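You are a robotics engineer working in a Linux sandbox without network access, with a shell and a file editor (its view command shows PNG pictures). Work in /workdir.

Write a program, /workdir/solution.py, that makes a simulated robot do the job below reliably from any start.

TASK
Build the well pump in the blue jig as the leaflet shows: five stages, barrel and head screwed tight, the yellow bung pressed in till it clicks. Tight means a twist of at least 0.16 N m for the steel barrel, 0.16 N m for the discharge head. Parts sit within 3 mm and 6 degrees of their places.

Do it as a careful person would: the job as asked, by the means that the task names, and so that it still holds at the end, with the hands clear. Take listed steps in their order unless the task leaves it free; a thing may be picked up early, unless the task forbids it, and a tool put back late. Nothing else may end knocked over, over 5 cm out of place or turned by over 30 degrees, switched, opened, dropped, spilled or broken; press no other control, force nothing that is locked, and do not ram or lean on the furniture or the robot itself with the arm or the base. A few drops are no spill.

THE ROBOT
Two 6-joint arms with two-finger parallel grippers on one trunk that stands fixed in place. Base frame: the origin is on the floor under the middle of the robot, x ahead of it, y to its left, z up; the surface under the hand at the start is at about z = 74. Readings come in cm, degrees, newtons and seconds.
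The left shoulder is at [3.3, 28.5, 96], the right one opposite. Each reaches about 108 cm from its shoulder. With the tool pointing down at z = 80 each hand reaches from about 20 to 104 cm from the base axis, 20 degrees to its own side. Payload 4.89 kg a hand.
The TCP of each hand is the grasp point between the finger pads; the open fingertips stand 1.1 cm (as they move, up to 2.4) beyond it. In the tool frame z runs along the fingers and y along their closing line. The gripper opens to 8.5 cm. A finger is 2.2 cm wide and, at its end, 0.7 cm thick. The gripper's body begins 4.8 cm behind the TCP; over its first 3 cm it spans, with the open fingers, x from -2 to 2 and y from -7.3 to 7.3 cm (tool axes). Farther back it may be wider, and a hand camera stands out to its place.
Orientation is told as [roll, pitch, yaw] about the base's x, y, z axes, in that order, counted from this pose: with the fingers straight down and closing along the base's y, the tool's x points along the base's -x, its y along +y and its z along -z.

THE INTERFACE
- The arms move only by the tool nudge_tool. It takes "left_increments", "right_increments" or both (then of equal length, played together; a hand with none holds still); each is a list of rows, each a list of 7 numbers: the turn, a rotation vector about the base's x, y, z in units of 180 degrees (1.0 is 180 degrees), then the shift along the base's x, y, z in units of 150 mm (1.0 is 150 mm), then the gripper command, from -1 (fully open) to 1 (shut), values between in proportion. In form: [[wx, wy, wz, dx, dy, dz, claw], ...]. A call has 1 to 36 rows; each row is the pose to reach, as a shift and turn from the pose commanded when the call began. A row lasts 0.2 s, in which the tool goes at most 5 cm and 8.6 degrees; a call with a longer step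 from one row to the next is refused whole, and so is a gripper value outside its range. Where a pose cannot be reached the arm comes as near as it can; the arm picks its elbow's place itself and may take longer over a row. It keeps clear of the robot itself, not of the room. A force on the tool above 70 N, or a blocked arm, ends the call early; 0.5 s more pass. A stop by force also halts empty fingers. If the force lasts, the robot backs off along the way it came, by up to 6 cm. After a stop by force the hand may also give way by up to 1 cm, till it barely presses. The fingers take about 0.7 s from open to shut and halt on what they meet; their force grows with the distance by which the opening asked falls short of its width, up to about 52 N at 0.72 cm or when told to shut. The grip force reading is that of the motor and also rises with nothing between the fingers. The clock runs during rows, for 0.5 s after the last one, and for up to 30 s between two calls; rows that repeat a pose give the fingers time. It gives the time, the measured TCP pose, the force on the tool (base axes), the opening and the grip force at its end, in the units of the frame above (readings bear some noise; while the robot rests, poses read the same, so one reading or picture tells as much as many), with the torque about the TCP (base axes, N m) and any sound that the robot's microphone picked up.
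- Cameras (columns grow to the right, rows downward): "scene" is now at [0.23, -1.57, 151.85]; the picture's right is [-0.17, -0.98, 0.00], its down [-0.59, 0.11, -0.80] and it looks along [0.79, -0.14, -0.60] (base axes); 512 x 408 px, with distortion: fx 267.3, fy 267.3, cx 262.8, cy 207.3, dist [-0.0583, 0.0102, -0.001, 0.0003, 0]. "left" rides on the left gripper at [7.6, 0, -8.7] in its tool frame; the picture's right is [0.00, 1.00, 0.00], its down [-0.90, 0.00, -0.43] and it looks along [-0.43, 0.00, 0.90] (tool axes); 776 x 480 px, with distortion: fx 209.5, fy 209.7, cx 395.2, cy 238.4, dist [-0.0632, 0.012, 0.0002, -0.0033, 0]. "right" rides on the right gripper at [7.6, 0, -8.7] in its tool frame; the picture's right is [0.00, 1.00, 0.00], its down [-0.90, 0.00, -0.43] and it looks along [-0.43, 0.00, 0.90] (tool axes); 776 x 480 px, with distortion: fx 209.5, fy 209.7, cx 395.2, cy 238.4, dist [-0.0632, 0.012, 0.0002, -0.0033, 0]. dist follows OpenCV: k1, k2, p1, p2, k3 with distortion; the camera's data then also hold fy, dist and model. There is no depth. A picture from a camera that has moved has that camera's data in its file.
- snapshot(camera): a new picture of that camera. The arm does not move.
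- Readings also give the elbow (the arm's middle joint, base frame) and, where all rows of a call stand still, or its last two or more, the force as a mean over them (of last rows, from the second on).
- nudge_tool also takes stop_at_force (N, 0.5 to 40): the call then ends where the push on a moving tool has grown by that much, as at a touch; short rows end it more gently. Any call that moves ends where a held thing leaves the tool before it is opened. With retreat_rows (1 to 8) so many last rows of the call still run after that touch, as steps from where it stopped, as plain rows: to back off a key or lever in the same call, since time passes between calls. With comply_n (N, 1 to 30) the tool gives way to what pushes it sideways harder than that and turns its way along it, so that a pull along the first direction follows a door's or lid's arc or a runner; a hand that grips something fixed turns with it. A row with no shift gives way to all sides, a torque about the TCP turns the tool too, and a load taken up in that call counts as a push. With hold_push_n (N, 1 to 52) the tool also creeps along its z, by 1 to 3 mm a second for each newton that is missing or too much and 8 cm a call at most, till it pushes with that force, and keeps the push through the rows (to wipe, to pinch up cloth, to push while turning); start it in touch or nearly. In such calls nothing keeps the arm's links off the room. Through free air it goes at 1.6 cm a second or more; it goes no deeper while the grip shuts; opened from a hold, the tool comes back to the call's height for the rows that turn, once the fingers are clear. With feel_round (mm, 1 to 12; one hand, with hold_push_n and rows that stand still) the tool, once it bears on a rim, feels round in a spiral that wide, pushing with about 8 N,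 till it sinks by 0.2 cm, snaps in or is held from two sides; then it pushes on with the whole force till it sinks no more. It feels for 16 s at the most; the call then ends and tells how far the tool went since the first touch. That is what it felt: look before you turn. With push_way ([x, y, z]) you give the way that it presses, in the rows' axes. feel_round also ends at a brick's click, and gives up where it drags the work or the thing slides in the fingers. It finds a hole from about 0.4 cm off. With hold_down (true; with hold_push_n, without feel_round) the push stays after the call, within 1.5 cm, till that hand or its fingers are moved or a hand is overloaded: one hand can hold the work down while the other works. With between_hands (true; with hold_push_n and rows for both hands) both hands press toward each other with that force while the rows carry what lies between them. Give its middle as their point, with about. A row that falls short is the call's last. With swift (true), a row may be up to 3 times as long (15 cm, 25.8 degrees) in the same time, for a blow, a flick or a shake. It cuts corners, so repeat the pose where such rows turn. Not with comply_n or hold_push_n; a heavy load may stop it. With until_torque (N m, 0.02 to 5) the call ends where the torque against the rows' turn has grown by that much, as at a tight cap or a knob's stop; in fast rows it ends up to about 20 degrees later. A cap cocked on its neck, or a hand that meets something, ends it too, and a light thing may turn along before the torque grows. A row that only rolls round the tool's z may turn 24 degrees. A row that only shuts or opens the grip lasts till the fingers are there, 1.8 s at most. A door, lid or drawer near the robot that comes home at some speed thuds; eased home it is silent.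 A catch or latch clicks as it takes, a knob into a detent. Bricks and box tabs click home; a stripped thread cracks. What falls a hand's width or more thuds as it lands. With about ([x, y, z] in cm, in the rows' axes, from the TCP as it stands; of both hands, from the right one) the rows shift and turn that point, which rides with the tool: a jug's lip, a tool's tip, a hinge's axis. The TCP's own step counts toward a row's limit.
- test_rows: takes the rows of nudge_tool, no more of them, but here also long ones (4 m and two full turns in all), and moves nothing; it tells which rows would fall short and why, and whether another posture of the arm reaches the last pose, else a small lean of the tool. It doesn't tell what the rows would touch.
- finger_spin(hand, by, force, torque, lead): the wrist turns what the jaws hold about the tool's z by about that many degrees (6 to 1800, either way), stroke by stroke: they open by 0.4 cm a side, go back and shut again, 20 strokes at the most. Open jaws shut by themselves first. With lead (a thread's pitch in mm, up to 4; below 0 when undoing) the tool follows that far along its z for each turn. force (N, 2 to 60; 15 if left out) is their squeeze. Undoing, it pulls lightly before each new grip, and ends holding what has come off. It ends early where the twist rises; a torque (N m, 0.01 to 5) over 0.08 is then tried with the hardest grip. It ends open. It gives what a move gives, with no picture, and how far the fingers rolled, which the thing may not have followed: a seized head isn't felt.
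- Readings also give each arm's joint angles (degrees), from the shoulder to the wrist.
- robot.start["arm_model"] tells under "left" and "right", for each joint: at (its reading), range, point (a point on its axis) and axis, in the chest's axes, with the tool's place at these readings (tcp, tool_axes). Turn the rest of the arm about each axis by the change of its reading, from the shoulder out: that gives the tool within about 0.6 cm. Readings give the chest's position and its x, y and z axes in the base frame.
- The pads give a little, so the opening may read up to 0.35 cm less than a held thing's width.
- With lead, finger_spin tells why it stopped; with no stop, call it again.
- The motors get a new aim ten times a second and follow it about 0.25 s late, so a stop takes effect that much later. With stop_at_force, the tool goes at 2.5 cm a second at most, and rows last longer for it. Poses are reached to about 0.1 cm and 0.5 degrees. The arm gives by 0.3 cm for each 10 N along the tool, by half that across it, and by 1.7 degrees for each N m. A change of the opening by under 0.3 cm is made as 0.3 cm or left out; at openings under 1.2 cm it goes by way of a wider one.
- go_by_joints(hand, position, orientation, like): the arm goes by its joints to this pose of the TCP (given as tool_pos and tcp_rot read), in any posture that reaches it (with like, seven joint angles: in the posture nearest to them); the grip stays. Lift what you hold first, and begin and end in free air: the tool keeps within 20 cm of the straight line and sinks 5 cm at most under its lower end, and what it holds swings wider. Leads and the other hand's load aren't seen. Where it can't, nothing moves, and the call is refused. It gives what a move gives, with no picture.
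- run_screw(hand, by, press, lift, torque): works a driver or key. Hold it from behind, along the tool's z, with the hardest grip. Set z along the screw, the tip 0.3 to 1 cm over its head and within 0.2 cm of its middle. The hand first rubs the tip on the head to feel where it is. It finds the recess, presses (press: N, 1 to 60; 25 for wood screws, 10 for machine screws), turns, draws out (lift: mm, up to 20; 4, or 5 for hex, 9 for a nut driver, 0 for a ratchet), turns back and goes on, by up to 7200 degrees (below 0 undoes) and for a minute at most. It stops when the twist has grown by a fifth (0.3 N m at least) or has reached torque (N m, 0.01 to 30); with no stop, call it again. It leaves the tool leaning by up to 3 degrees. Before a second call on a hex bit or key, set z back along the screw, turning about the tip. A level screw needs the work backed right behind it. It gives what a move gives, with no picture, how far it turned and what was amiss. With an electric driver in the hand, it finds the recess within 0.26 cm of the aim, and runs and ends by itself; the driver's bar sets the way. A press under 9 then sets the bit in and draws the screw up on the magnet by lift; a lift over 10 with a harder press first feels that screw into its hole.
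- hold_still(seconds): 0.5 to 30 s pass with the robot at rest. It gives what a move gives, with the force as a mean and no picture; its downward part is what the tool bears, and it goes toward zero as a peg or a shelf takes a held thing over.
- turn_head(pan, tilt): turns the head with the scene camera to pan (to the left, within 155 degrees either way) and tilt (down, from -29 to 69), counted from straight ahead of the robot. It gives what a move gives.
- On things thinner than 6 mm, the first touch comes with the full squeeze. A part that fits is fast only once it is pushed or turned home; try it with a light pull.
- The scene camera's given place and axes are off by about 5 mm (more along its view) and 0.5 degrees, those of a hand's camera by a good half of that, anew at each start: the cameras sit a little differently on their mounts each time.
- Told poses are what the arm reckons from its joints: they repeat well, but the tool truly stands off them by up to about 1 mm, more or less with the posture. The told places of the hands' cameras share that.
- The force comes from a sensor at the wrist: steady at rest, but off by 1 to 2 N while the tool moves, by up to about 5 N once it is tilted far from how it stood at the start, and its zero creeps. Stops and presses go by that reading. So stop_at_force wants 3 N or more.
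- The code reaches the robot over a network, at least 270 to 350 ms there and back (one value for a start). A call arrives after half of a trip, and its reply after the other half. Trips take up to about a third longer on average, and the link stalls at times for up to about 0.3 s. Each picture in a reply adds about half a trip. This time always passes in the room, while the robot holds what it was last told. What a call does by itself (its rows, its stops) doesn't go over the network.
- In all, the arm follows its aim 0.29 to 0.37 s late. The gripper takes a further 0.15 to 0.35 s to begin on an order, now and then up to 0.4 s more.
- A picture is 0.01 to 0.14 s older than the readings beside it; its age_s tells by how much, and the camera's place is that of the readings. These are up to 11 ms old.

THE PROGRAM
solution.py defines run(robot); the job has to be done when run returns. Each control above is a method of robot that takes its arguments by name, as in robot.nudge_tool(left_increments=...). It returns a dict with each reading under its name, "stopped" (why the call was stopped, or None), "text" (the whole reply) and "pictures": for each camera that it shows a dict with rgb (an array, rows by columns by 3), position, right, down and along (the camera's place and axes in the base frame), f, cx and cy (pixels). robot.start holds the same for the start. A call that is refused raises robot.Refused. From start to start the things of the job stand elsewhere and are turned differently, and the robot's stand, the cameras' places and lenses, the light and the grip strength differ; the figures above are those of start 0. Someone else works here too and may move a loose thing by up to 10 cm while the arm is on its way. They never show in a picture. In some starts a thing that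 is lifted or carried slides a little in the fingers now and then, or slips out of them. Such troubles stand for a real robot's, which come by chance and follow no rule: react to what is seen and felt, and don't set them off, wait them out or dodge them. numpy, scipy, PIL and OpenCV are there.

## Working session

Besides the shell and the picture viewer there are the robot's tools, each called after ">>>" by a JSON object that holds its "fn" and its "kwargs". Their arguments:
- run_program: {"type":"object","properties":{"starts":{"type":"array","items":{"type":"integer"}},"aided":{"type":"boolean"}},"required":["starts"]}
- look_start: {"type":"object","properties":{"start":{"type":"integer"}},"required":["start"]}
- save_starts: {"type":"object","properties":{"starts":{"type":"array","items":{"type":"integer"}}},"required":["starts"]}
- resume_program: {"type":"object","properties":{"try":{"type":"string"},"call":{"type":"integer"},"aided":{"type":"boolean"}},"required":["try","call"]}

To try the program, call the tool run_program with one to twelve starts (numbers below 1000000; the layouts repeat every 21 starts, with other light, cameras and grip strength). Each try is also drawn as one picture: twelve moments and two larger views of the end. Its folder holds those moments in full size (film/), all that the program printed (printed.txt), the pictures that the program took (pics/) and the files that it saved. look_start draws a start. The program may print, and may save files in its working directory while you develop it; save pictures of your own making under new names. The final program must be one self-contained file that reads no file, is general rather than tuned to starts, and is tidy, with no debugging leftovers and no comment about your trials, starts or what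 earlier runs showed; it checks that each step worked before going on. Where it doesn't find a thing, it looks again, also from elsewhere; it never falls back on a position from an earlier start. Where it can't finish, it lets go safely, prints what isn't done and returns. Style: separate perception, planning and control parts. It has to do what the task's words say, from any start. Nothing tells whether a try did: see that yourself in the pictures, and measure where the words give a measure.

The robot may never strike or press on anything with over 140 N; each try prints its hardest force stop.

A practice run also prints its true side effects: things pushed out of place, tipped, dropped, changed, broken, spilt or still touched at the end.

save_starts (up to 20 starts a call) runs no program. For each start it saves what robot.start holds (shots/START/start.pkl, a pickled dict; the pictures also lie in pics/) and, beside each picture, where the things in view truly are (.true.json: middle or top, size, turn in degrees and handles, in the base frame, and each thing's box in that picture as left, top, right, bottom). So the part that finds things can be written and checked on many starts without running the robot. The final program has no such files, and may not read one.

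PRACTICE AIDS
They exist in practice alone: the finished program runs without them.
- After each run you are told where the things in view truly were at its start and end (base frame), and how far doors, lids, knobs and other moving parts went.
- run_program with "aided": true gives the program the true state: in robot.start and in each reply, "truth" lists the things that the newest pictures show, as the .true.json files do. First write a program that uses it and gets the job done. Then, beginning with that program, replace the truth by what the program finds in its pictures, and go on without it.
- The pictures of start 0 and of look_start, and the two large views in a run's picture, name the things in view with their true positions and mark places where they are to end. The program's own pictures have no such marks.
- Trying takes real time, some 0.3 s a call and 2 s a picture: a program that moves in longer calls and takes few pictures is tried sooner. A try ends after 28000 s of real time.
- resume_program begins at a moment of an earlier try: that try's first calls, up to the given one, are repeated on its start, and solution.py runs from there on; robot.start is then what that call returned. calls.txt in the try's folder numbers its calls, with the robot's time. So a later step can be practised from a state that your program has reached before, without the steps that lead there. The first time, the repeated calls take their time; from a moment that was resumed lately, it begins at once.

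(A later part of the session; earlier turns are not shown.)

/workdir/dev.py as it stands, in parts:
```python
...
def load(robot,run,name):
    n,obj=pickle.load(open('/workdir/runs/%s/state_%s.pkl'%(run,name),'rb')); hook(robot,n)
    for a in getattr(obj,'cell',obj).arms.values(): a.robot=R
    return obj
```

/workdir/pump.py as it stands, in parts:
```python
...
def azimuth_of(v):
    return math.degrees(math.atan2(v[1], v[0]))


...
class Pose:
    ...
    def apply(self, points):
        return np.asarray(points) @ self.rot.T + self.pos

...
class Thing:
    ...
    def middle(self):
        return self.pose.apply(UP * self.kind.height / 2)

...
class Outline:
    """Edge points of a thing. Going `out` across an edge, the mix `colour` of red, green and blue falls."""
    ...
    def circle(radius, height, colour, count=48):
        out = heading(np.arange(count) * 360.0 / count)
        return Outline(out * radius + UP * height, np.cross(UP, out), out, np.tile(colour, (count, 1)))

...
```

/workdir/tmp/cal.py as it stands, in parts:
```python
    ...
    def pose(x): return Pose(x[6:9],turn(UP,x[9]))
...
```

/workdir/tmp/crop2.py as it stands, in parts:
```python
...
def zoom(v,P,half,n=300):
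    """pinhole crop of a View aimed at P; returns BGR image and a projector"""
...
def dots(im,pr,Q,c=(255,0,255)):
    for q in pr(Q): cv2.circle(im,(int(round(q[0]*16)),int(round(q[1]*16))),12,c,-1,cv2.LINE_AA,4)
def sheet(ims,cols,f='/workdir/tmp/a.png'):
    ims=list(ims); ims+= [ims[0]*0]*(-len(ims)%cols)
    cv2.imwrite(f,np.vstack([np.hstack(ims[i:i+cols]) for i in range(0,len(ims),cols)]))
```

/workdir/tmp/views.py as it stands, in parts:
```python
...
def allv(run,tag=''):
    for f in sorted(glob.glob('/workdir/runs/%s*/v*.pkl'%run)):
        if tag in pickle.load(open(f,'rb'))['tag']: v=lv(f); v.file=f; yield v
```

```bash
cd /workdir && cat src/e_plan.py src/f_arm.py src/g_cell.py
```

```text
ARM_RADIUS = 7.0


@dataclass
class Load:
    """A thing in the fingers: its pose in tool axes, and the yaw of its square or hexagon in its own axes."""
    kind: Kind
    in_tool: Pose
    key: float = 0.0

    def tool_for(self, pose):
        return pose @ self.in_tool.inverse()

    def solid(self):
        ring = heading(np.arange(0, 360, 45.0)) * self.kind.radius * 1.05
        return self.in_tool.apply(np.vstack([ring, ring + UP * self.kind.height]))


@lru_cache(maxsize=None)
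def hand_faces(gap):
    return [ConvexHull(solid).equations for solid in gripper_solids(gap) + WRIST_SOLIDS]


class Clearance:
    """Tells how near an arm, its hand and its load come to the obstacles."""

    def __init__(self, kin, obstacles, gap, load=None):
        self.kin, self.obstacles = kin, obstacles
        self.faces = hand_faces(round(gap, 1)) + ([ConvexHull(load.solid()).equations] if load else [])
        self.corners = np.vstack(WRIST_SOLIDS + gripper_solids(gap)[::2])

    def at(self, pose):
        """The least distance; far below zero where the pose is out of reach."""
        joints = self.kin.solve(pose)
        if joints is None:
            return -10.0
        near = pose.inverse().apply(self.obstacles[np.linalg.norm(self.obstacles - pose.pos, axis=1) < 22])
        room = [np.max(near @ faces[:, :3].T + faces[:, 3], 1).min(initial=10.0) for faces in self.faces]
        links = np.vstack([self.kin.chain(joints)[1], pose.pos - 20 * pose.axis])
        for a, b in zip(links, links[1:]):
            along = np.clip((self.obstacles - a) @ (b - a) / ((b - a) @ (b - a)), 0, 1)
            room.append(np.linalg.norm(self.obstacles - a - along[:, None] * (b - a), axis=1).min() - ARM_RADIUS)
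        return min(*room, links[:, 2].min() - ARM_RADIUS - BENCH, pose.apply(self.corners)[:, 2].min() - BENCH)

    def along(self, poses):
        return min(self.at(pose) for pose in poses)

    def route(self, start, goal):
        """Legs, each a list of poses, from start to goal: up, across and down, as low as is safe."""
        needed = min(2.5, self.at(start) - 0.2, self.at(goal) - 0.2)
        options = []
        for height in (0.0, 88.0, 94.0, 100.0, 106.0, 112.0):
            up, down = self.kin.raised(start, height), self.kin.raised(goal, height)
            legs = [line(start, up), self.kin.swing(up, down), line(down, goal)]
            room = min(self.along(legs[0] + legs[2]), self.along(legs[1]) - (1.0 if len(legs[1]) > 3 else 0.0))
            legs = [leg for leg, a, b in zip(legs, (start, None, down), (up, None, goal))
                    if a is None or np.linalg.norm(a.pos - b.pos) > 0.01]
            if room >= needed:
                return legs
            options.append((room, legs))
        room, legs = max(options, key=lambda option: option[0])
        if room < min(needed, 0.0) - 0.5:
            raise Trouble("no free way for the arm")
        return legs


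def grip_in_tool(kind, lean):
    """Where an upright part lies in tool axes when the pads' lowest corners take it; its x is the way of the lean."""
    rot = leaning(0.0, lean)
    corner = rot @ np.array([-PAD_HALF_WIDTH, 0.0, tip_length(kind.grip_width)])
    return Pose(np.array([-kind.grip_inset, 0.0, kind.grip_height]) - corner, rot).inverse()


def opening_for(kind):
    return min(kind.grip_width + 1.5, 8.5)


def column(pose, height, step=2.0):
    """Poses from that height above the pose down to it."""
    return [pose.shifted(UP * h) for h in np.linspace(height, 0, math.ceil(height / step) + 1)]


@dataclass
class Grasp:
    hand: str
    load: Load
    azimuth: float
    cost: float

    def tool_at(self, foot):
        return self.load.tool_for(upright(foot, self.azimuth))


def fitting_azimuths(kin, scene, load, foot, drop, key=0.0, period=0.0):
    """(cost, azimuth) of the ways in which the hand can bring its load down on the foot, best first."""
    clearance = Clearance(kin, scene.obstacles(with_pump=False), load.kind.grip_width + 0.8)
    outward = kin.outward(foot)
    azimuths = outward + kin.inward * np.arange(15.0, 110.0, 10.0)
    if period:
        azimuths = np.unique(np.round(azimuths + wrap(key - load.key - azimuths, period), 3))
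    options = []
    for azimuth in azimuths:
        room = clearance.along(column(load.tool_for(upright(foot, azimuth)), drop, 6.0))
        if room > 0.2 and kin.inward * (azimuth - outward) > 14:
            options.append((0.03 * abs(kin.inward * (azimuth - outward) - 38) - 3 * min(room, 1.2), float(azimuth)))
    return sorted(options)


def plan_grasp(kins, scene, thing, foot, drop, key=0.0, period=0.0, leans=(35.0, 42.0, 50.0)):
    """The best way to take an upright thing from the bench, such that it can be put down on the foot."""
    kind, obstacles, grasps = thing.kind, scene.obstacles(without=thing), []
    for hand, kin in kins.items():
        clearance = Clearance(kin, obstacles, opening_for(kind))
        for lean in leans:
            for swing in np.arange(14.0, 170.0, 8.0):
                azimuth = kin.outward(thing.middle) + kin.inward * swing
                load = Load(kind, grip_in_tool(kind, lean), azimuth_of(thing.pose.rot[:, 0]) - azimuth)
                grasp = Grasp(hand, load, azimuth, 0.0)
                room = clearance.along(column(grasp.tool_at(thing.pose.pos), kind.height - kind.grip_height + 1.0, 3.0))
                if room > 0.0:
                    grasp.cost = (0.015 * abs(swing - 38) + 0.2 * abs(lean - leans[0]) - 4 * min(room, 1.2)
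                                  + 0.03 * np.linalg.norm(thing.middle - kin.base))
                    grasps.append(grasp)
    feasible = []
    for grasp in sorted(grasps, key=lambda g: g.cost):
        ways = fitting_azimuths(kins[grasp.hand], scene, grasp.load, foot, drop, key, period)
        if ways:
            feasible.append((grasp.cost + ways[0][0], grasp))
        if len(feasible) >= (8 if period else 3):
            break
    if not feasible:
        raise Trouble(f"no way to take the {kind.name}")
    return min(feasible, key=lambda option: option[0])[1]
# ======================================================================================
# Control
# ======================================================================================


class Arm:
    """One arm with its hand and camera. It keeps book of the commanded pose, since rows count from there."""
    MAX_ROWS = 36
    FULL_GAP = 8.5

    def __init__(self, robot, hand):
        self.robot, self.hand = robot, hand
        self.reply = robot.start
        self.kin = Kinematics(robot.start, hand)
        self.aim = self.measured
        self.claw = -1.0
        self.mount = np.zeros(6)
        self.load = None

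    @property
    def measured(self):
        rot = Rotation.from_euler("xyz", self.reply[self.hand + "_tcp_rot"], degrees=True).as_matrix()
        return Pose(np.array(self.reply[self.hand + "_tool_pos"], float), rot @ TOOL_DOWN)

    @property
    def gap(self):
        return self.reply[self.hand + "_finger_gap"]

    @property
    def force(self):
        return np.array(self.reply[self.hand + "_wrist_force"], float)

    @property
    def torque(self):
        return np.array(self.reply[self.hand + "_torque"], float)

    def play(self, poses, **options):
        """Runs the poses as rows. Returns why the motion stopped, or None."""
        for first in range(0, len(poses), self.MAX_ROWS):
            batch = poses[first:first + self.MAX_ROWS]
            rows = [[*map(float, turn_vector(p.rot @ self.aim.rot.T) / 180),
                     *map(float, (p.pos - self.aim.pos) / 15), self.claw] for p in batch]
            self.reply = self.robot.nudge_tool(**{self.hand + "_increments": rows}, **options)
            if self.reply["stopped"]:
                self.aim = self.stopped_at([self.aim] + batch)
                return self.reply["stopped"]
            self.aim = batch[-1]
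        return None

    def stopped_at(self, poses):
        """The commanded pose after a stop: the point of the rows' line that is nearest to the tool."""
        here = self.measured
        path = [p for a, b in zip(poses, poses[1:]) for p in line(a, b, 0.01, 0.1)]
        return min(path, key=lambda p: np.linalg.norm(p.pos - here.pos) + 2 * np.linalg.norm(p.rot - here.rot))

    def move(self, goal, step=2.0, swing=6.0):
        """A straight move through free air."""
        self.follow(line(self.aim, goal, step, swing))

    def follow(self, poses):
        stopped = self.play(poses)
        if stopped:
            raise Trouble(f"the {self.hand} arm was {stopped}")

    def feel(self, goal, step=0.15, force=4.0):
        """A slow straight move that ends at a touch. Returns whether it touched."""
        return bool(self.play(line(self.aim, goal, step, 2.0), stop_at_force=force))

    def rest(self, seconds=0.5):
        self.reply = self.robot.hold_still(seconds=seconds)

    def set_gap(self, gap):
        self.claw = float(np.clip(1 - 2 * gap / self.FULL_GAP, -1, 1))
        self.play([self.aim])

    def look(self):
        self.rest()
        picture = self.robot.snapshot(camera=self.hand)["pictures"][self.hand]
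        return View(picture, self.measured, self.gap, self.mount)
class Workcell:
    """Both arms at the bench: looking round, going about and taking things up."""
    PARK = (52.0, 50.0, 104.0)
    SURVEY = (((72, 44, 97), 180, 0), ((72, 16, 97), 180, 0), ((84, 16, 97), 180, -18), ((86, 44, 97), 180, -18),
              ((78, 44, 99), 100, 10), ((94, 46, 97), 20, 38), ((93, 14, 97), 35, 38))
    JIG_VIEWS = (((-4, 0, 98), 35, 30), ((-1, 0, 88), 55, 45), ((-1, 0, 84), 35, 35), ((-1, 0, 84), 85, 35),
                 ((-4, 3, 97), 85, 30), ((-9, 8, 92), 120, 15), ((-9, 4, 88), 180, -15))

    def __init__(self, robot):
        self.arms = {hand: Arm(robot, hand) for hand in ("left", "right")}
        self.kins = {hand: arm.kin for hand, arm in self.arms.items()}
        self.jig_seen = {}
        self.scene = None

    @staticmethod
    def mirrored(arm, place, inward, lean, origin=np.zeros(3)):
        """A pose that is given for the left arm, on this arm's side."""
        return Pose(origin + np.array(place, float) * [1, -arm.kin.inward, 1], leaning(arm.kin.inward * inward, lean))

    def look_round(self):
        """Finds the jig, calibrates both cameras on it and takes stock of the bench."""
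        views = {hand: [] for hand in self.arms}
        for arm in self.arms.values():
            self.swing(arm, self.mirrored(arm, self.PARK, 180, 0))
        for hand, arm in self.arms.items():
            for spot in self.SURVEY:
                self.swing(arm, arm.kin.raised(self.mirrored(arm, *spot), 0.0))
                if spot[2] != 10:
                    views[hand].append(arm.look())
            jig = self.find_jig(sum(views.values(), []))
            close = []
            for spot in self.JIG_VIEWS:
                self.swing(arm, arm.kin.raised(self.mirrored(arm, *spot, jig.pos * [1, 1, 0]), 0.0))
                close.append(arm.look())
            arm.mount, self.jig_seen[hand] = calibrate(close, jig)
            for view in views[hand]:
                view.set_mount(arm.mount)
            self.swing(arm, arm.kin.raised(arm.aim, 100.0))
            self.swing(arm, self.mirrored(arm, self.PARK, 180, 0))
        self.scene = Scene(sum(views.values(), []), self.jig_seen["left"])

    @staticmethod
    def find_jig(views):
        found = BenchMap(views, Scene.LOW, Scene.HIGH).candidates(JIG)
        if not found:
            raise Trouble("the jig was not found")
        return found[0].pose

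    @staticmethod
    def swing(arm, goal):
        arm.follow(arm.kin.swing(arm.aim, goal))

    def travel(self, arm, goal):
        """Goes to the goal by a way that is clear of all that is known, with the other arm parked."""
        for other in self.arms.values():
            if other is not arm:
                self.park(other)
        self.go(arm, goal)

    def go(self, arm, goal):
        for leg in Clearance(arm.kin, self.scene.obstacles(), arm.gap, arm.load).route(arm.aim, goal):
            arm.follow(leg)

    def park(self, arm):
        goal = self.mirrored(arm, (55.0, 48.0, 98.0), 50, 35)
        if np.linalg.norm(arm.aim.pos - goal.pos) > 8.0:
            self.go(arm, goal)

    def sight(self, arm, thing, with_key=True):
        """Looks at a thing on the bench, and searches round its place if it has gone. Returns it as it now stands."""
        view = arm.look()
        self.scene.things.remove(thing)
        seen = confirm(Thing(thing.kind, thing.pose), [view])
        if seen.score < 0.6:
            bench = BenchMap([view], thing.middle[:2] - 17, thing.middle[:2] + 17)
            found = self.scene.take_stock(bench, {thing.kind: 1})
            if not found:
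                raise Trouble(f"the {thing.kind.name} is no longer where it was")
            seen = found[0]
        else:
            self.scene.things.append(seen)
        if with_key:
            seen.pose = upright(seen.pose.pos, azimuth_of(seen.pose.rot[:, 0]) + key_yaw(seen.kind, view, seen.pose))
        return seen

    def fetch(self, kind, foot, drop, key=0.0, period=0.0):
        """Takes up a thing of this kind so that it can be put down on the foot. Returns the arm that holds it."""
        thing = min(self.scene.of_kind(kind), key=lambda t: t.middle[0])
        grasp = plan_grasp(self.kins, self.scene, thing, foot, drop)
        arm = self.arms[grasp.hand]
        arm.claw = 1 - 2 * opening_for(kind) / arm.FULL_GAP
        self.travel(arm, arm.kin.raised(grasp.tool_at(thing.pose.pos + UP * 9.0 - heading(grasp.azimuth) * (6.0 if kind is HOUSING else 2.0)), 0.0))
        thing = self.sight(arm, thing)
        grasp = plan_grasp({arm.hand: arm.kin}, self.scene, thing, foot, drop, key, period)
        self.travel(arm, grasp.tool_at(thing.pose.pos + UP * (kind.height - kind.grip_height + 1.0)))
        thing = self.sight(arm, thing, kind is not HOUSING)
        goal = grasp.tool_at(thing.pose.pos)
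        arm.move(goal.shifted(arm.aim.pos * UP - goal.pos * UP))
        arm.feel(goal, 0.4, 6.0)
        arm.set_gap(0.0)
        view = arm.look()
        if abs(arm.gap - kind.grip_width + 0.1) > 0.45:
            raise Trouble(f"the fingers missed the {kind.name}")
        pose, _ = fit_circles(kind.edges, [view], upright(thing.pose.pos, grasp.azimuth), [0.3, 0.3, 0, 0, 0, 0], 0.3)
        key = azimuth_of(thing.pose.rot[:, 0]) - grasp.azimuth if kind is HOUSING else key_yaw(kind, view, pose)
        arm.load = Load(kind, view.tool.inverse() @ pose, key)
        self.scene.things.remove(thing)
        arm.move(arm.kin.raised(arm.aim, arm.aim.pos[2] + 3.0), 1.0)
        return arm
```

```bash
cd /workdir && cat solution.py dev.py kinds_pickle.py tmp/views.py tmp/crop2.py; ls runs start0 start0/pics; cat start0/pics/000_scene.true.json 2>/dev/null | head -c 3000; ls shots
```

```text
import sys; sys.path.insert(0,'/workdir')
from dev import *
import dev,copy
TIP=90.2
def tip_in(v,P,reach=.8):
    v=copy.copy(v); v.clear=np.ones_like(v.clear)
    return fit_circles(SHAFT.edges,[v],upright(P-UP*14),[1,1,0,0,0,0],reach)
def top(kind):
    t=max(truth(kind.name) or [[0,0,0,[0]]],key=lambda t:t[3]); return t
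def put(c,kind,z,entry,key=0,period=0,arm=None,over=False):
    foot=c.scene.jig.pose.pos+UP*(1+z)
    arm=arm or c.fetch(kind,foot,entry+2,key,period); gap=arm.gap
    foot=c.jig_seen[arm.hand].pos*[1,1,0]+UP*foot[2]
    az=fitting_azimuths(arm.kin,c.scene,arm.load,foot,entry+2,key,period)[0][1]
    goal=arm.load.tool_for(upright(foot,az)); zz=lambda: round(float((arm.measured@arm.load.in_tool).pos[2]-75),2)
    print(kind.name,arm.hand[0],end=' ')
    if over:
        entry=TIP-foot[2]
        c.travel(arm,goal.shifted(UP*(entry+1)-heading(az)*(kind.radius+1))); v=arm.look()
        p,s=tip_in(v,foot+UP*entry); d=(p.pos-foot)*[1,1,0]; print('tip',d[:2],round(s,2),end=' ')
        arm.move(goal.shifted(UP*(entry+1)+d)); arm.move(goal.shifted(UP*(entry+.3)+d)); arm.look()
        t=arm.feel(goal.shifted(UP*(entry-1)+d),.12)
        if not t and entry>2: t=arm.feel(goal.shifted(UP*1.0),.25)
        t=t or arm.feel(goal.shifted(-UP*.8),.12)
    else:
        c.travel(arm,goal.shifted(UP*(entry+2))); arm.look()
        arm.move(goal.shifted(UP*(entry+.3)))
        t=arm.feel(goal.shifted(-UP*.8))
    print('touch',zz(),end=' ')
    for F in (10,18,28):
        t=arm.feel(goal.shifted(-UP*2.5),.3 if zz()>z+1 else .15,F); print('F%d'%F,zz(),end=' ')
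    arm.look(); print(top(kind),end=' ')
    arm.load=None; arm.set_gap(kind.grip_width+1); arm.move(arm.aim.shifted(UP*3)); arm.look()
    print('after',top(kind))
    if over: arm.move(goal.shifted(UP*(entry+1)))
    return az
def run(robot):
    R=hook(robot); c=Workcell(R); c.look_round(); S=lambda n: save(c,c.arms.values(),n); S('round')
    st=c.scene.of_kind(STAND)[0]; shaft=Thing(SHAFT,upright(st.pose.pos+UP*.4)); c.scene.things.append(shaft)
    put(c,HOUSING,0,1.0,0,90); J=c.scene.jig.pose.pos; c.scene.pump=[Thing(BAND,upright(J+UP*4))]; S('housing')
    put(c,BAND,1.6,3.6); S('band')
    a=c.arms['left']; g=Grasp('left',Load(SHAFT,grip_in_tool(SHAFT,35)),-30,0); a.claw=1-2*3.5/8.5
    c.travel(a,g.tool_at(shaft.pose.pos+UP*8)); p,s=tip_in(a.look(),shaft.pose.pos+UP*14,1)
    a.move(g.tool_at(p.pos+UP*8)); a.feel(g.tool_at(p.pos),.4); a.set_gap(0); v=a.look()
    p,s=tip_in(v,p.pos+UP*14,.4)
    a.load=Load(SHAFT,v.tool.inverse()@upright(p.pos,-30)); c.scene.things.remove(shaft)
    a.feel(a.aim.shifted(UP*4),.4,8)
    c.hex=put(c,SHAFT,1.2,4.0,arm=a); c.scene.pump.append(Thing(SHAFT,upright(J+UP*2.2))); S('shaft')
    for k in range(5):
        put(c,IMPELLER,5.2+1.6*k,10-1.6*k,c.hex,60,over=True); S('imp%d'%k)
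        put(c,DIFFUSER,5.0+1.6*k,10-1.6*k,over=True); c.scene.pump.append(Thing(DIFFUSER,upright(J+UP*(6+1.6*k)))); S('dif%d'%k)
    put(c,BUSH,13.2,2,over=True); S('bush')
    put(c,SEAT,13,2,over=True); S('seat')
    put(c,POPPET,14.2,1.2); S('poppet')
    put(c,SPRING,14.6,1.6); S('spring')
"""development hooks: logs, saved views, resumable state"""
import sys,pickle,time,inspect,os
sys.path.insert(0,'/workdir')
import pump,kinds_pickle
from pump import *
np.set_printoptions(precision=2,suppress=True,linewidth=200)
LOG=open('log.txt','w')
def log(*a): print(*a,file=LOG,flush=True)
class Counted:
    def __init__(s,robot,n=0): s.r=robot; s.n=n; s.start=robot.start; s.Refused=robot.Refused; s.truth=None
    def __getattr__(s,k):
        f=getattr(s.r,k)
        def g(**kw):
            s.n+=1; r=f(**kw)
            if r.get('truth'): s.truth=r['truth']
            return r
        return g
R=None
def where():
    return '/'.join(f.function for f in inspect.stack(0)[2:7][::-1] if f.function not in ('run','follow','<module>','<listcomp>','_run_code','_run_module_as_main'))
def hook(robot,n=0):
    global R; R=Counted(robot,n)
    play,look=Arm.play,Arm.look
    def play2(a,poses,**o):
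        r=play(a,poses,**o); m=a.measured; part=(m@a.load.in_tool).pos if a.load else m.pos
        extra=[l for l in a.reply['text'].split('\n') if 'sound' in l.lower() or 'click' in l.lower()]
        log('%d t%.0f %s %s n%d'%(R.n,a.reply['time'],a.hand[0],where(),len(poses)),'part' if a.load else 'tcp',part,'off',m.pos-a.aim.pos,'F',a.force.round(1),'T',a.torque,'gap',a.gap,a.reply[a.hand+'_grasp_force'],('STOP '+r[:90]) if r else '',*extra)
        return r
    def look2(a):
        v=look(a); d=dict(vars(v)); d['rgb']=cv2.imencode('.png',v.rgb.astype(np.uint8))[1]; d.pop('clear'); d.update(tag=where(),hand=a.hand,load=a.load,truth=R.truth,n=R.n)
        pickle.dump(d,open('v%04d.pkl'%R.n,'wb')); log(R.n,'LOOK',a.hand[0],d['tag'],'F',a.force.round(1),'T',a.torque,'gap',a.gap); return v
    Arm.play,Arm.look=play2,look2
    return R
def save(obj,arms,name):
    for a in arms: a.robot=None
    pickle.dump((R.n,obj),open('state_%s.pkl'%name,'wb')); log('STATE',name,R.n)
    for a in arms: a.robot=R
def truth(word):
    return [(t['centre'],t['yaw'],t['tilt'],t['foot_top_z']) for t in R.truth or [] if word in t['name'] and abs(t['centre'][0]-86)<2.5 and t['foot_top_z'][0]>74.3]
def load(robot,run,name):
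    n,obj=pickle.load(open('/workdir/runs/%s/state_%s.pkl'%(run,name),'rb')); hook(robot,n)
    for a in getattr(obj,'cell',obj).arms.values(): a.robot=R
    return obj
import copyreg,pump
def by_name(n): return [k for k in vars(pump).values() if isinstance(k,pump.Kind) and k.name==n][0]
copyreg.pickle(pump.Kind,lambda k:(by_name,(k.name,)))
import sys,pickle,glob; sys.path.insert(0,'/workdir'); sys.path.insert(0,'/workdir/tmp')
from crop2 import *
import kinds_pickle
np.set_printoptions(precision=3,suppress=True,linewidth=200)
def lv(f):
    d=pickle.load(open(f,'rb')); v=View.__new__(View); v.__dict__.update(d); v.rgb=cv2.imdecode(d['rgb'],1).astype(np.float32); v.clear=v._clear_of_gripper(); return v
def V(run,n): return lv(glob.glob('/workdir/runs/%s*/v%04d.pkl'%(run,n))[0])
def allv(run,tag=''):
    for f in sorted(glob.glob('/workdir/runs/%s*/v*.pkl'%run)):
        if tag in pickle.load(open(f,'rb'))['tag']: v=lv(f); v.file=f; yield v
import sys; sys.path.insert(0,'/workdir')
from pump import *
def zoom(v,P,half,n=300):
    """pinhole crop of a View aimed at P; returns BGR image and a projector"""
    p=v.camera.pos; P=np.asarray(P,float); a=unit(P-p); D=np.linalg.norm(P-p)
    r=v.camera.rot[:,0]; r=unit(r-a*(r@a)); d=np.cross(a,r)
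    u,w=np.meshgrid(np.linspace(half,-half,n),np.linspace(half,-half,n))
    im=cv2.remap(v.rgb,*[v.project(P+u[...,None]*r+w[...,None]*d)[...,i].astype(np.float32) for i in (0,1)],cv2.INTER_CUBIC)
    def pr(Q):
        q=Q-p; s=D/(q@a); return np.stack([half-(q@r)*s,half-(q@d)*s],-1)*(n-1)/(2*half)
    return np.clip(im,0,255).astype(np.uint8)[:,:,::-1].copy(),pr
def dots(im,pr,Q,c=(255,0,255)):
    for q in pr(Q): cv2.circle(im,(int(round(q[0]*16)),int(round(q[1]*16))),12,c,-1,cv2.LINE_AA,4)
def sheet(ims,cols,f='/workdir/tmp/a.png'):
    ims=list(ims); ims+= [ims[0]*0]*(-len(ims)%cols)
    cv2.imwrite(f,np.vstack([np.hstack(ims[i:i+cols]) for i in range(0,len(ims),cols)]))
runs:
002_start1
003_start0
004_start0
005_start0
006_start0
007_start0
007_start1
007_start7
008_start2
008_start21
008_start28
008_start3
008_start4
008_start5
008_start6
008_start8
008_start9
009_start0
009_start1
010_start0
010_start1
011_start0
012_start0
013_start0
013_start2
013_start5

start0:
pics

start0/pics:
000_left.json
000_left.png
000_right.json
000_right.png
000_scene.json
000_scene.png
0
1
2
3
4
5
6
7
8
9
```

View /workdir/start0/pics/000_scene.png

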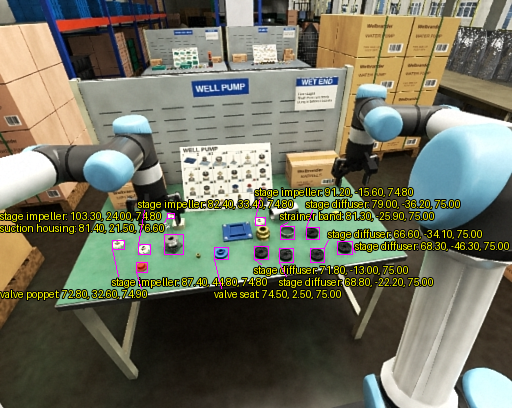

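```bash
cd /workdir && ls shots/0 shots/0/pics runs/013_start0 | head -60; python3 -c "
import json,glob
for f in glob.glob('shots/0/pics/*scene*.true.json'):
    d=json.load(open(f))
    for t in (d if isinstance(d,list) else d.get('things',d)): print(t)
" | cut -c1-330; cat runs/013_start0/printed.txt
```

```text
runs/013_start0:
calls.txt
film
film.png
log.txt
pics
printed.txt
solution.py
state_band.pkl
state_dif0.pkl
state_dif1.pkl
state_housing.pkl
state_imp0.pkl
state_imp1.pkl
state_round.pkl
state_shaft.pkl
v0005.pkl
v0008.pkl
v0011.pkl
v0014.pkl
v0018.pkl
v0021.pkl
v0024.pkl
v0027.pkl
v0030.pkl
v0033.pkl
v0036.pkl
v0039.pkl
v0042.pkl
v0047.pkl
v0050.pkl
v0053.pkl
v0056.pkl
v0060.pkl
v0063.pkl
v0066.pkl
v0069.pkl
v0072.pkl
v0075.pkl
v0078.pkl
v0081.pkl
v0084.pkl
v0089.pkl
v0093.pkl
v0098.pkl
v0104.pkl
v0111.pkl
v0115.pkl
v0119.pkl
v0122.pkl
v0127.pkl
v0133.pkl
v0140.pkl
v0144.pkl
v0150.pkl
v0155.pkl
v0161.pkl
v0168.pkl
v0172.pkl
v0175.pkl
{'name': 'suction housing', 'centre': [81.4, 21.5, 76.6], 'size': [6.0, 6.0, 5.2], 'yaw': -124.0, 'tilt': 0, 'foot_top_z': [74.0, 79.2], 'box': [164, 234, 183, 254]}
{'name': 'strainer band', 'centre': [81.3, -25.9, 75.0], 'size': [6.0, 6.0, 2.0], 'yaw': 156.0, 'tilt': 0, 'foot_top_z': [74.0, 76.0], 'box': [280, 226, 294, 239]}
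{'name': 'pump shaft', 'centre': [94.5, 20.0, 81.4], 'size': [2.0, 2.0, 14.0], 'yaw': -90.0, 'tilt': 0, 'foot_top_z': [74.4, 88.4]}
{'name': 'stage impeller', 'centre': [103.3, 24.0, 74.8], 'size': [4.4, 4.4, 1.6], 'yaw': 178.0, 'tilt': 0, 'foot_top_z': [74.0, 75.6], 'box': [167, 213, 174, 218]}
{'name': 'stage diffuser', 'centre': [71.8, -13.0, 75.0], 'size': [5.5, 5.5, 2.0], 'yaw': 26.0, 'tilt': 0, 'foot_top_z': [74.0, 75.9], 'box': [254, 246, 268, 259]}
{'name': 'stage impeller', 'centre': [87.4, 44.8, 74.8], 'size': [4.4, 4.4, 1.6], 'yaw': -8.0, 'tilt': 0, 'foot_top_z': [74.0, 75.6], 'box': [112, 240, 124, 249]}
{'name': 'stage diffuser', 'centre': [66.6, -34.1, 75.0], 'size': [5.5, 5.5, 2.0], 'yaw': -56.0, 'tilt': 0, 'foot_top_z': [74.0, 75.9], 'box': [310, 248, 324, 262]}
{'name': 'stage impeller', 'centre': [82.4, 33.4, 74.8], 'size': [4.4, 4.4, 1.6], 'yaw': -172.0, 'tilt': 0, 'foot_top_z': [74.0, 75.6], 'box': [138, 244, 150, 254]}
{'name': 'stage diffuser', 'centre': [68.3, -46.3, 75.0], 'size': [5.5, 5.5, 2.0], 'yaw': -163.0, 'tilt': 0, 'foot_top_z': [74.0, 75.9], 'box': [337, 241, 352, 254]}
{'name': 'stage impeller', 'centre': [91.2, -15.6, 74.8], 'size': [4.4, 4.4, 1.6], 'yaw': 88.0, 'tilt': 0, 'foot_top_z': [74.0, 75.6], 'box': [255, 217, 265, 225]}
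{'name': 'stage diffuser', 'centre': [68.8, -22.2, 75.0], 'size': [5.5, 5.5, 2.0], 'yaw': -116.0, 'tilt': 0, 'foot_top_z': [74.0, 75.9], 'box': [279, 248, 293, 262]}
{'name': 'stage impeller', 'centre': [104.3, 34.7, 74.8], 'size': [4.4, 4.4, 1.6], 'yaw': -39.0, 'tilt': 0, 'foot_top_z': [74.0, 75.6]}
{'name': 'stage diffuser', 'centre': [79.0, -36.2, 75.0], 'size': [5.5, 5.5, 2.0], 'yaw': -157.0, 'tilt': 0, 'foot_top_z': [74.0, 75.9], 'box': [306, 227, 319, 239]}
{'name': 'bronze bush', 'centre': [74.6, 11.4, 74.7], 'size': [1.5, 1.5, 1.4], 'yaw': 11.0, 'tilt': 0, 'foot_top_z': [74.0, 75.4]}
{'name': 'valve seat', 'centre': [74.5, 2.5, 75.0], 'size': [5.5, 5.5, 2.0], 'yaw': -2.0, 'tilt': 0, 'foot_top_z': [74.0, 76.0], 'box': [214, 247, 228, 259]}
{'name': 'valve poppet', 'centre': [72.8, 32.6, 74.9], 'size': [4.0, 4.0, 1.9], 'yaw': -143.0, 'tilt': 0, 'foot_top_z': [74.0, 75.9], 'box': [136, 262, 147, 272]}
suction housing l touch 0.71 F10 0.01 F18 -0.0 F28 -0.01 ([86.0, -5.0, 77.6], -90.0, 0, [75.0, 80.3]) after ([86.0, -5.0, 77.6], -90.0, 0, [75.0, 80.2])
strainer band r touch 1.62 F10 1.62 F18 1.61 F28 1.35 ([86.0, -5.0, 77.6], 164.0, 1, [76.6, 78.7]) after ([86.0, -5.0, 77.6], 164.0, 0, [76.6, 78.6])
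pump shaft l touch 1.22 F10 1.23 F18 1.22 F28 1.21 ([86.0, -5.0, 83.2], -125.0, 0, [76.2, 90.2]) after ([86.0, -5.0, 83.2], -125.0, 0, [76.2, 90.2])
impeller l tip [ 0.02 -0.07] 1.0 touch 13.89 F10 13.6 F18 5.25 F28 5.23 ([86.0, -5.0, 81.1], 174.0, 0, [80.2, 81.9]) after ([86.0, -5.0, 81.1], 174.0, 0, [80.2, 81.9])
diffuser r tip [0.08 0.08] 0.56 touch 5.64 F10 5.64 F18 5.64 F28 5.53 ([86.1, -4.7, 81.6], -41.0, 4, [80.4, 82.8]) after ([86.1, -5.0, 81.0], -37.0, 0, [80.0, 81.9])
impeller l tip [0.11 0.05] 1.0 touch 13.87 F10 13.87 F18 12.83 F28 12.42 ([86.1, -4.9, 88.2], -64.0, 0, [87.4, 89.0]) after ([86.1, -5.0, 88.2], -64.0, 0, [87.4, 89.0])
diffuser r tip [0.13 0.15] 0.59 touch 12.29 F10 12.25 F18 12.16 F28 6.82 ([86.1, -5.1, 82.9], -136.0, 5, [81.6, 84.2]) after ([86.1, -5.1, 82.7], -136.0, 0, [81.7, 83.7])
Traceback (most recent call last):
  File "solution.py", line 50, in run
    put(c,IMPELLER,5.2+1.6*k,10-1.6*k,c.hex,60,over=True); S('imp%d'%k)
    ~~~^^^^^^^^^^^^^^^^^^^^^^^^^^^^^^^^^^^^^^^^^^^^^^^^^^
  File "solution.py", line 12, in put
    arm=arm or c.fetch(kind,foot,entry+2,key,period); gap=arm.gap
               ~~~~~~~^^^^^^^^^^^^^^^^^^^^^^^^^^^^^^
  File "/workdir/pump.py", line 1064, in fetch
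    grasp = plan_grasp(self.kins, self.scene, thing, foot, drop)
  File "/workdir/pump.py", line 891, in plan_grasp
    raise Trouble(f"no way to take the {kind.name}")
pump.Trouble: no way to take the impeller
```

```bash
cd /workdir && python3 -c "
import json,glob
for s in range(10):
  seen=set()
  for f in glob.glob('shots/%d/pics/*.true.json'%s):
    d=json.load(open(f))
    for t in (d if isinstance(d,list) else d.get('things',d)):
        if any(w in t['name'] for w in ('barrel','head','bung')) and t['name'] not in seen: seen.add(t['name']); print(s,t)
" | cut -c1-230; ls tmp pics data; ls runs/008_start2 | head -50
```

```text
data:
m0.npy
m1.npy
m2.npy
m21.npy
m28.npy
m3.npy
m4.npy
m5.npy
m6.npy
m7.npy
m8.npy
m9.npy
s0.pkl
s1.pkl
s2.pkl
s21.pkl
s28.pkl
s3.pkl
s4.pkl
s5.pkl
s6.pkl
s7.pkl
s8.pkl
s9.pkl
scene0.pkl
scene1.pkl
scene2.pkl
scene3.pkl
scene4.pkl
scene5.pkl
scene6.pkl
scene7.pkl
scene8.pkl
scene9.pkl

pics:

tmp:
a.png
b.png
cal.py
col.py
crop.py
crop2.py
det.py
dims.py
leaf0.png
leaf1.png
leaf2.png
leaf3.png
leaf4.png
leaf5.png
leaf6.png
leaf7.png
leaf8.png
mos.py
ortho.py
rect.py
sol_stack.py
t1.py
t2.py
t3.py
t4.py
t5.py
t6.py
t7.py
t8.py
t9.py
views.py
calls.txt
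film
film.png
looks.pkl
pics
printed.txt
solution.py
```

```bash
cd /workdir && cat tmp/t6.py tmp/det.py | head -80; cat > tmp/t10.py <<'E'
import sys; sys.path.insert(0,'/workdir/tmp')
from views import *
for s in range(10):
    sc=pickle.load(open('/workdir/data/scene%d.pkl'%s,'rb'))
    sc=sc if isinstance(sc,Scene) else [x for x in sc if isinstance(x,Scene)][0]
    print(s,'jig',sc.jig.pose.pos[:2],[(t.kind.name[-6:],t.middle[:2].round(1).tolist(),round(azimuth_of(t.pose.axis)) if t.kind is BARREL else '') for t in sc.things if t.kind in(BARREL,HEAD,BUNG)])
E
python3 tmp/t10.py
```

```text
import sys; sys.path.insert(0,'/workdir/tmp')
from mos import *
ims=[]
for s in range(10):
    V,jy,T=loadc(s); V=[v for v in V if v.tag=='survey']; t0=time.time()
    Sc=Scene(V,Pose(np.array([86,jy,74.8]))); im=mosaic(V).copy()
    print(s,len(Sc.things),round(time.time()-t0,1),' '.join('%s%d'%(t.kind.name.split()[-1][:3],t.score*100) for t in Sc.things))
    px=lambda p:(int((75-p[1])*S),int((124-p[0])*S))
    for p in Sc.obstacles():
        if p[2]<74.1 or abs(p[2]-80)<.1 or 75.2<p[2]<75.4: cv2.circle(im,px(p),1,(255,0,255),-1)
    for t in Sc.things: cv2.putText(im,t.kind.name.split()[-1][:3],px(t.middle+[0,-t.kind.radius,0]),0,.4,(0,0,0))
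    ims.append(im); pickle.dump(Sc,open('data/scene%d.pkl'%s,'wb'))
cv2.imwrite('tmp/a.png',np.vstack([np.hstack(ims[2*k:2*k+2]) for k in range(5)]))
import sys,time,os; sys.path.insert(0,'/workdir/tmp')
from cal import *
def loadc(s):
    V,jy,T=load(s); f='data/m%d.npy'%s
    if not os.path.exists(f): np.save(f,[calib([v for v in V if v.hand==h and v.tag=='calib'],jy,[5.14,6.16,2.93,1],.02)[0][:6] for h in ('left','right')])
    M=np.load(f)
    for v in V: v.set_mount(M[int(v.hand=='right')])
    return V,jy,T
if __name__=='__main__':
  for s in (0,1,2,3,4,5,6,7,8,9,21,28):
    V,jy,T=loadc(s); t0=time.time()
    B=BenchMap([v for v in V if v.tag=='survey'],(56,-75),(118,75)); out=[]
    for k in LOOSE_KINDS:
        C=B.candidates(k,.15); tr=[np.array(t['centre'][:2]) for t in T if t['name'].split()[-1]==k.name.split()[-1]]
        err=max([min([np.linalg.norm(c.middle[:2]-p) for c in C[:k.count]] or [99]) for p in tr] or [0])
        out.append('%s %s|%s%s'%(k.name.split()[-1][:4],'%.2f'%C[k.count-1].score if len(C)>=k.count else 'MISS','%.2f'%C[k.count].score if len(C)>k.count else '-',' E%.1f'%err if err>.5 else ''))
    print(s,'%.1fs'%(time.time()-t0),'  '.join(out),C[0].middle.round(1) if C else '',round(azimuth_of(C[0].pose.axis)) if C else '')
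0 jig [86. -5.] [('w bung', [89.1, -51.4], ''), ('e head', [81.3, -15.5], ''), ('barrel', [93.1, -27.3], 100)]
1 jig [86.  5.] [('w bung', [103.4, -18.3], ''), ('e head', [70.9, 8.4], ''), ('barrel', [87.1, -28.5], 80)]
2 jig [86.  0.] [('w bung', [66.5, -24.7], ''), ('e head', [87.7, -16.8], ''), ('barrel', [97.9, -6.0], 40)]
3 jig [86.  0.] [('w bung', [79.2, -47.3], ''), ('e head', [79.9, -13.9], ''), ('barrel', [104.2, 3.0], 60)]
4 jig [86.  5.] [('w bung', [84.2, -34.7], ''), ('e head', [92.6, -10.1], ''), ('barrel', [72.1, -28.2], 30)]
5 jig [86.  0.] [('w bung', [83.7, -36.1], ''), ('e head', [67.7, -22.2], ''), ('barrel', [79.0, -44.1], 10)]
6 jig [ 86. -10.] [('w bung', [80.9, -39.5], ''), ('e head', [74.3, -10.9], ''), ('barrel', [73.3, -58.5], 140)]
7 jig [86.  0.] [('w bung', [84.8, -43.0], ''), ('e head', [67.5, -18.4], ''), ('barrel', [97.3, -34.2], 130)]
8 jig [86.  5.] [('w bung', [93.2, -18.3], ''), ('e head', [76.9, -3.8], ''), ('barrel', [78.4, -18.6], 170)]
9 jig [86.  0.] [('w bung', [64.6, -7.6], ''), ('e head', [86.7, -20.2], ''), ('barrel', [99.4, -34.8], 100)]
```

```bash
cd /workdir && python3 -c "
from PIL import Image
for i in range(9): print(i, Image.open('tmp/leaf%d.png'%i).size)
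"; sed -n 1,60p runs/013_start2/log.txt | cut -c1-200 | tail -5; head -5 runs/013_start2/calls.txt; tail -3 runs/013_start2/calls.txt
```

```text
0 (1620, 1188)
1 (1620, 1188)
2 (1620, 1188)
3 (1620, 1188)
4 (1620, 1188)
5 (1620, 1188)
6 (1620, 1188)
7 (1620, 1188)
8 (1620, 1188)
81 LOOK r look_round F [-1.2 -0.3  0.7] T [ 0.05 -0.17 -0.01] gap 8.53
82 t130 r look_round/swing n9 tcp [77.23 -4.23 87.97] off [ 0.03  0.07 -0.03] F [1.1 0.2 0.2] T [0.   0.15 0.04] gap 8.53 0.0 
84 LOOK r look_round F [1.  0.4 0.3] T [-0.03  0.14  0.03] gap 8.53
85 t134 r look_round/swing n4 tcp [77.17 -4.24 99.98] off [-0.03  0.06 -0.02] F [0.7 0.8 0.4] T [-0.09  0.09 -0.04] gap 8.53 0.0 
86 t138 r look_round/swing n17 tcp [ 52.01 -49.93 104.  ] off [0.01 0.07 0.  ] F [-0.2  0.3  0.4] T [-0.01  0.    0.01] gap 8.53 0.1 
1 3.1 s nudge_tool
2 5.5 s nudge_tool
3 7.9 s nudge_tool
4 9.3 s hold_still
5 9.6 s snapshot
636 1125.9 s nudge_tool
637 1127.2 s hold_still
638 1127.6 s snapshot
```

View /workdir/tmp/leaf2.png

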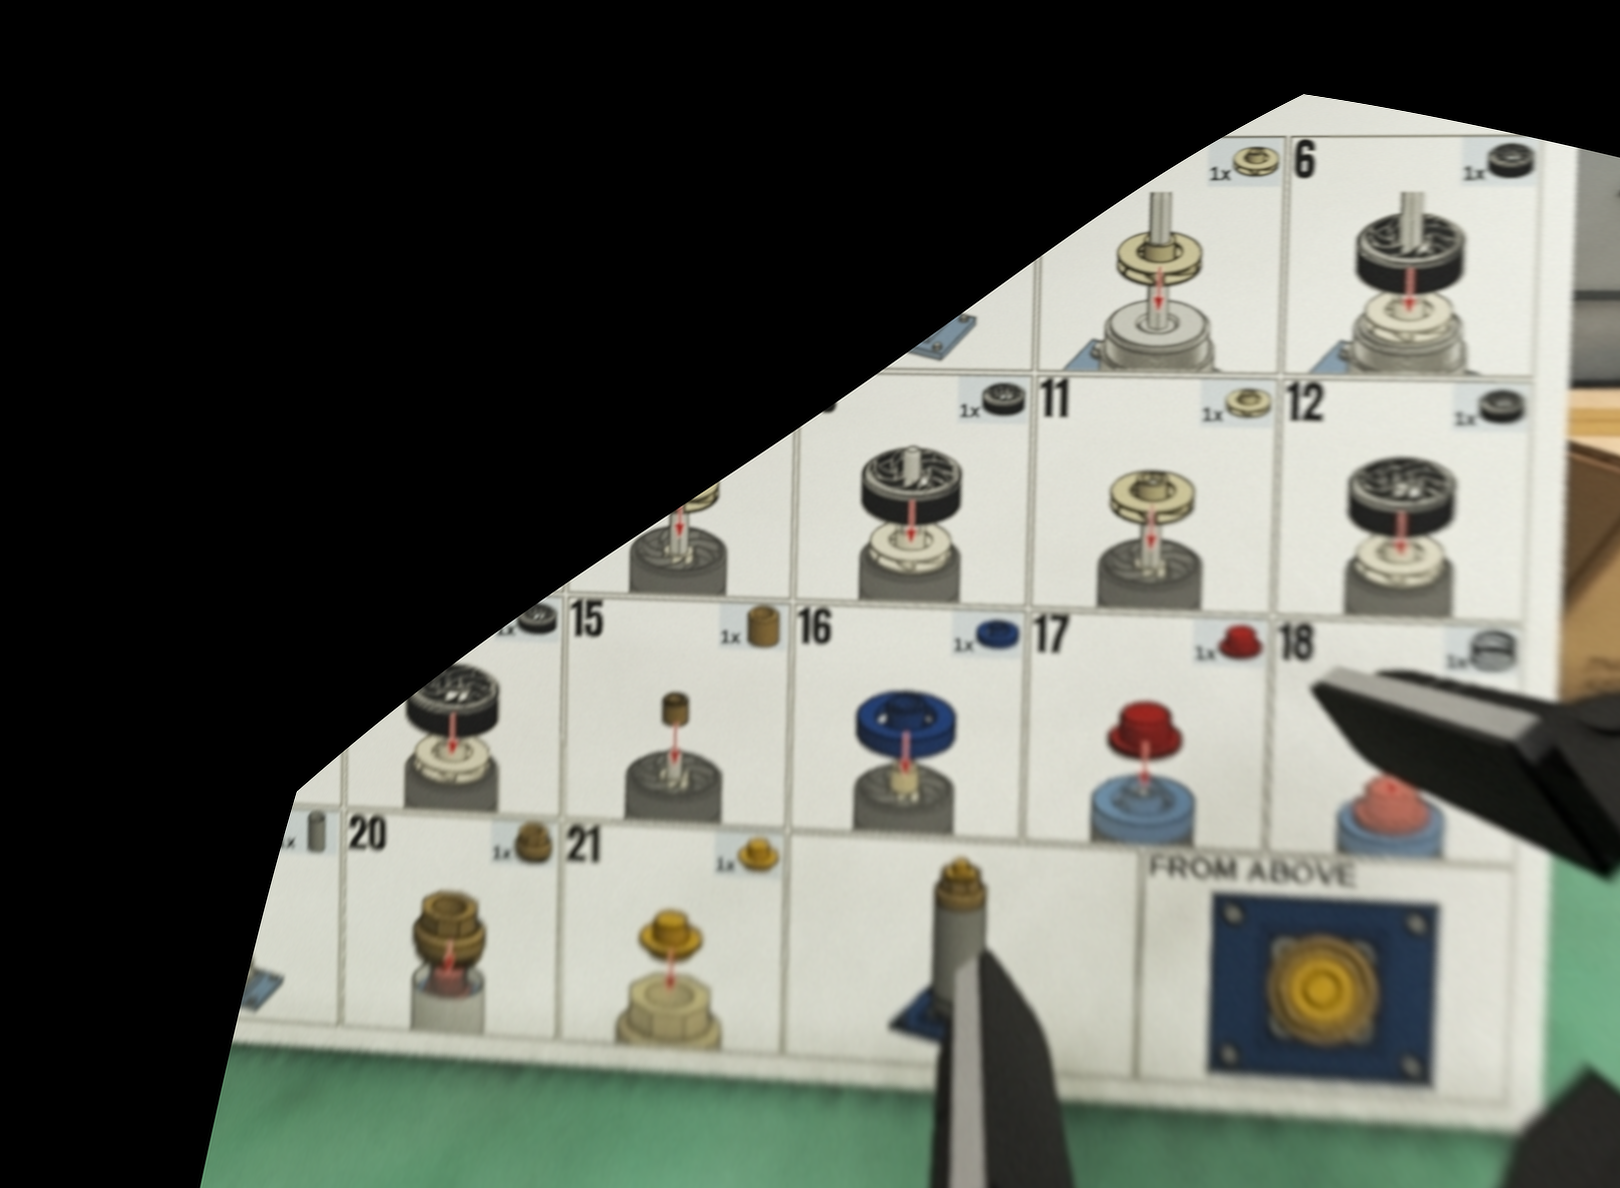

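```bash
cd /workdir && cat > tmp/t11.py <<'E'
import sys; sys.path.insert(0,'/workdir/tmp')
from views import *
ims=[]
vs=[v for v in allv('013_start2') if v.load is not None and v.load.kind is DIFFUSER]
for v in vs:
    p=v.tool@v.load.in_tool; print(v.n,v.tag,p.pos,[ (t['centre'],t['tilt']) for t in v.truth if 'diffuser' in t['name'] and np.linalg.norm(np.array(t['centre'])-p.pos)<2.2])
for v in vs[1::3][:5]+vs[2::3][:3]:
    p=v.tool@v.load.in_tool
    im,pr=zoom(v,p.apply(UP*1.6),3.6,400); dots(im,pr,p.apply(Outline.circle(2.75,1.6,RED).points)); dots(im,pr,p.apply(Outline.circle(.87,1.2,RED,16).points),(0,255,255)); ims.append(im)
sheet(ims,4)
E
python3 tmp/t11.py; grep -n "STATE\|STOP" runs/013_start2/log.txt | sed -n 1,12p | cut -c1-260
```

```text
221 put [84.406 -3.261 91.219] [([84.3, -3.3, 92.2], 0)]
225 put [86.126  0.029 90.489] [([86.0, 0.0, 91.4], 0)]
233 put [86.143  0.04  80.024] [([86.0, 0.0, 81.0], 0)]
291 put [84.368 -3.302 91.091] [([84.3, -3.2, 92.0], 0)]
295 put [86.118  0.118 90.421] [([86.0, 0.2, 91.4], 0)]
303 put [86.113  0.045 81.72 ] [([86.0, 0.0, 81.0], 0), ([86.0, 0.1, 82.7], 1)]
359 put [84.374 -3.221 91.13 ] [([84.3, -2.9, 92.1], 0)]
363 put [86.031  0.131 90.45 ] [([86.0, 0.5, 91.4], 0)]
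371 put [86.101  0.021 83.771] [([86.0, 0.3, 84.9], 10), ([86.0, 0.1, 82.7], 0)]
427 put [84.377 -3.201 91.081] [([84.4, -3.1, 92.1], 0)]
431 put [86.057  0.309 90.461] [([86.0, 0.4, 91.4], 0)]
439 put [86.137  0.113 85.073] [([86.1, 0.1, 84.4], 0), ([86.1, 0.2, 86.1], 0)]
495 put [84.423 -3.166 91.159] [([84.3, -2.9, 92.1], 0)]
499 put [86.043  0.424 90.439] [([85.9, 0.7, 91.4], 0)]
507 put [86.14   0.136 87.261] [([86.0, 0.1, 86.1], 0), ([86.0, 0.4, 88.3], 12)]
61:STATE round 86
76:105 t188 l put/feel n14 part [85.98  0.02 75.62] off [0.03 0.03 0.  ] F [ 1.4  0.1 -4.6] T [ 0.25  0.16 -0.05] gap 5.45 45.5 STOP stopped in row 7 (left hand): the force on the tool changed by as much as was asked; the c
77:106 t190 l put/feel n21 part [85.96 -0.02 74.97] off [-0.    0.03 -0.  ] F [ 1.4  0.1 -1.8] T [ 0.11  0.08 -0.02] gap 5.45 45.5 STOP stopped in row 10 (left hand): the force on the tool changed by as much as was asked; the 
78:107 t193 l put/feel n17 part [85.96 -0.02 74.97] off [-0.    0.04 -0.  ] F [ 0.9 -0.6  0.1] T [ 0.1   0.17 -0.01] gap 5.45 45.4 STOP stopped in row 9 (left hand): the force on the tool changed by as much as was asked; the c
79:108 t197 l put/feel n17 part [85.98 -0.04 74.95] off [ 0.01  0.03 -0.  ] F [ 1.1 -0.3  0. ] T [-0.03  0.15  0.  ] gap 5.45 45.6 STOP stopped in row 13 (left hand): the force on the tool changed by as much as was asked; the 
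84:STATE housing 114
101:135 t239 l put/feel n32 part [85.96  0.01 76.57] off [-0.    0.02 -0.  ] F [ 1.1 -0.6  2.3] T [ 0.12  0.15 -0.01] gap 5.95 46.1 STOP stopped in row 30 (left hand): the force on the tool changed by as much as was asked; the 
102:136 t241 l put/feel n17 part [86.    0.03 76.57] off [0.04 0.04 0.01] F [ 1.6 -0.7  2.2] T [ 0.1   0.16 -0.05] gap 5.95 45.3 STOP stopped in row 6 (left hand): the force on the tool changed by as much as was asked; the c
103:137 t244 l put/feel n17 part [86.    0.04 76.57] off [0.04 0.06 0.02] F [ 1.5 -1.5  2.4] T [ 0.11  0.09 -0.03] gap 5.95 46.3 STOP stopped in row 10 (left hand): the force on the tool changed by as much as was asked; the 
104:138 t248 l put/feel n17 part [86.03  0.03 76.23] off [0.06 0.05 0.  ] F [ 0.4 -1.3  2.4] T [ 0.07  0.06 -0.02] gap 5.95 44.8 STOP stopped in row 16 (left hand): the force on the tool changed by as much as was asked; the 
109:STATE band 144
123:161 t289 l put/feel n34 part [85.99 -0.02 76.21] off [ 0.02 -0.02 -0.  ] F [ 1.2 -0.6  1.9] T [0.14 0.11 0.01] gap 1.0 45.7 STOP stopped in row 32 (left hand): the force on the tool changed by as much as was asked; the 
```

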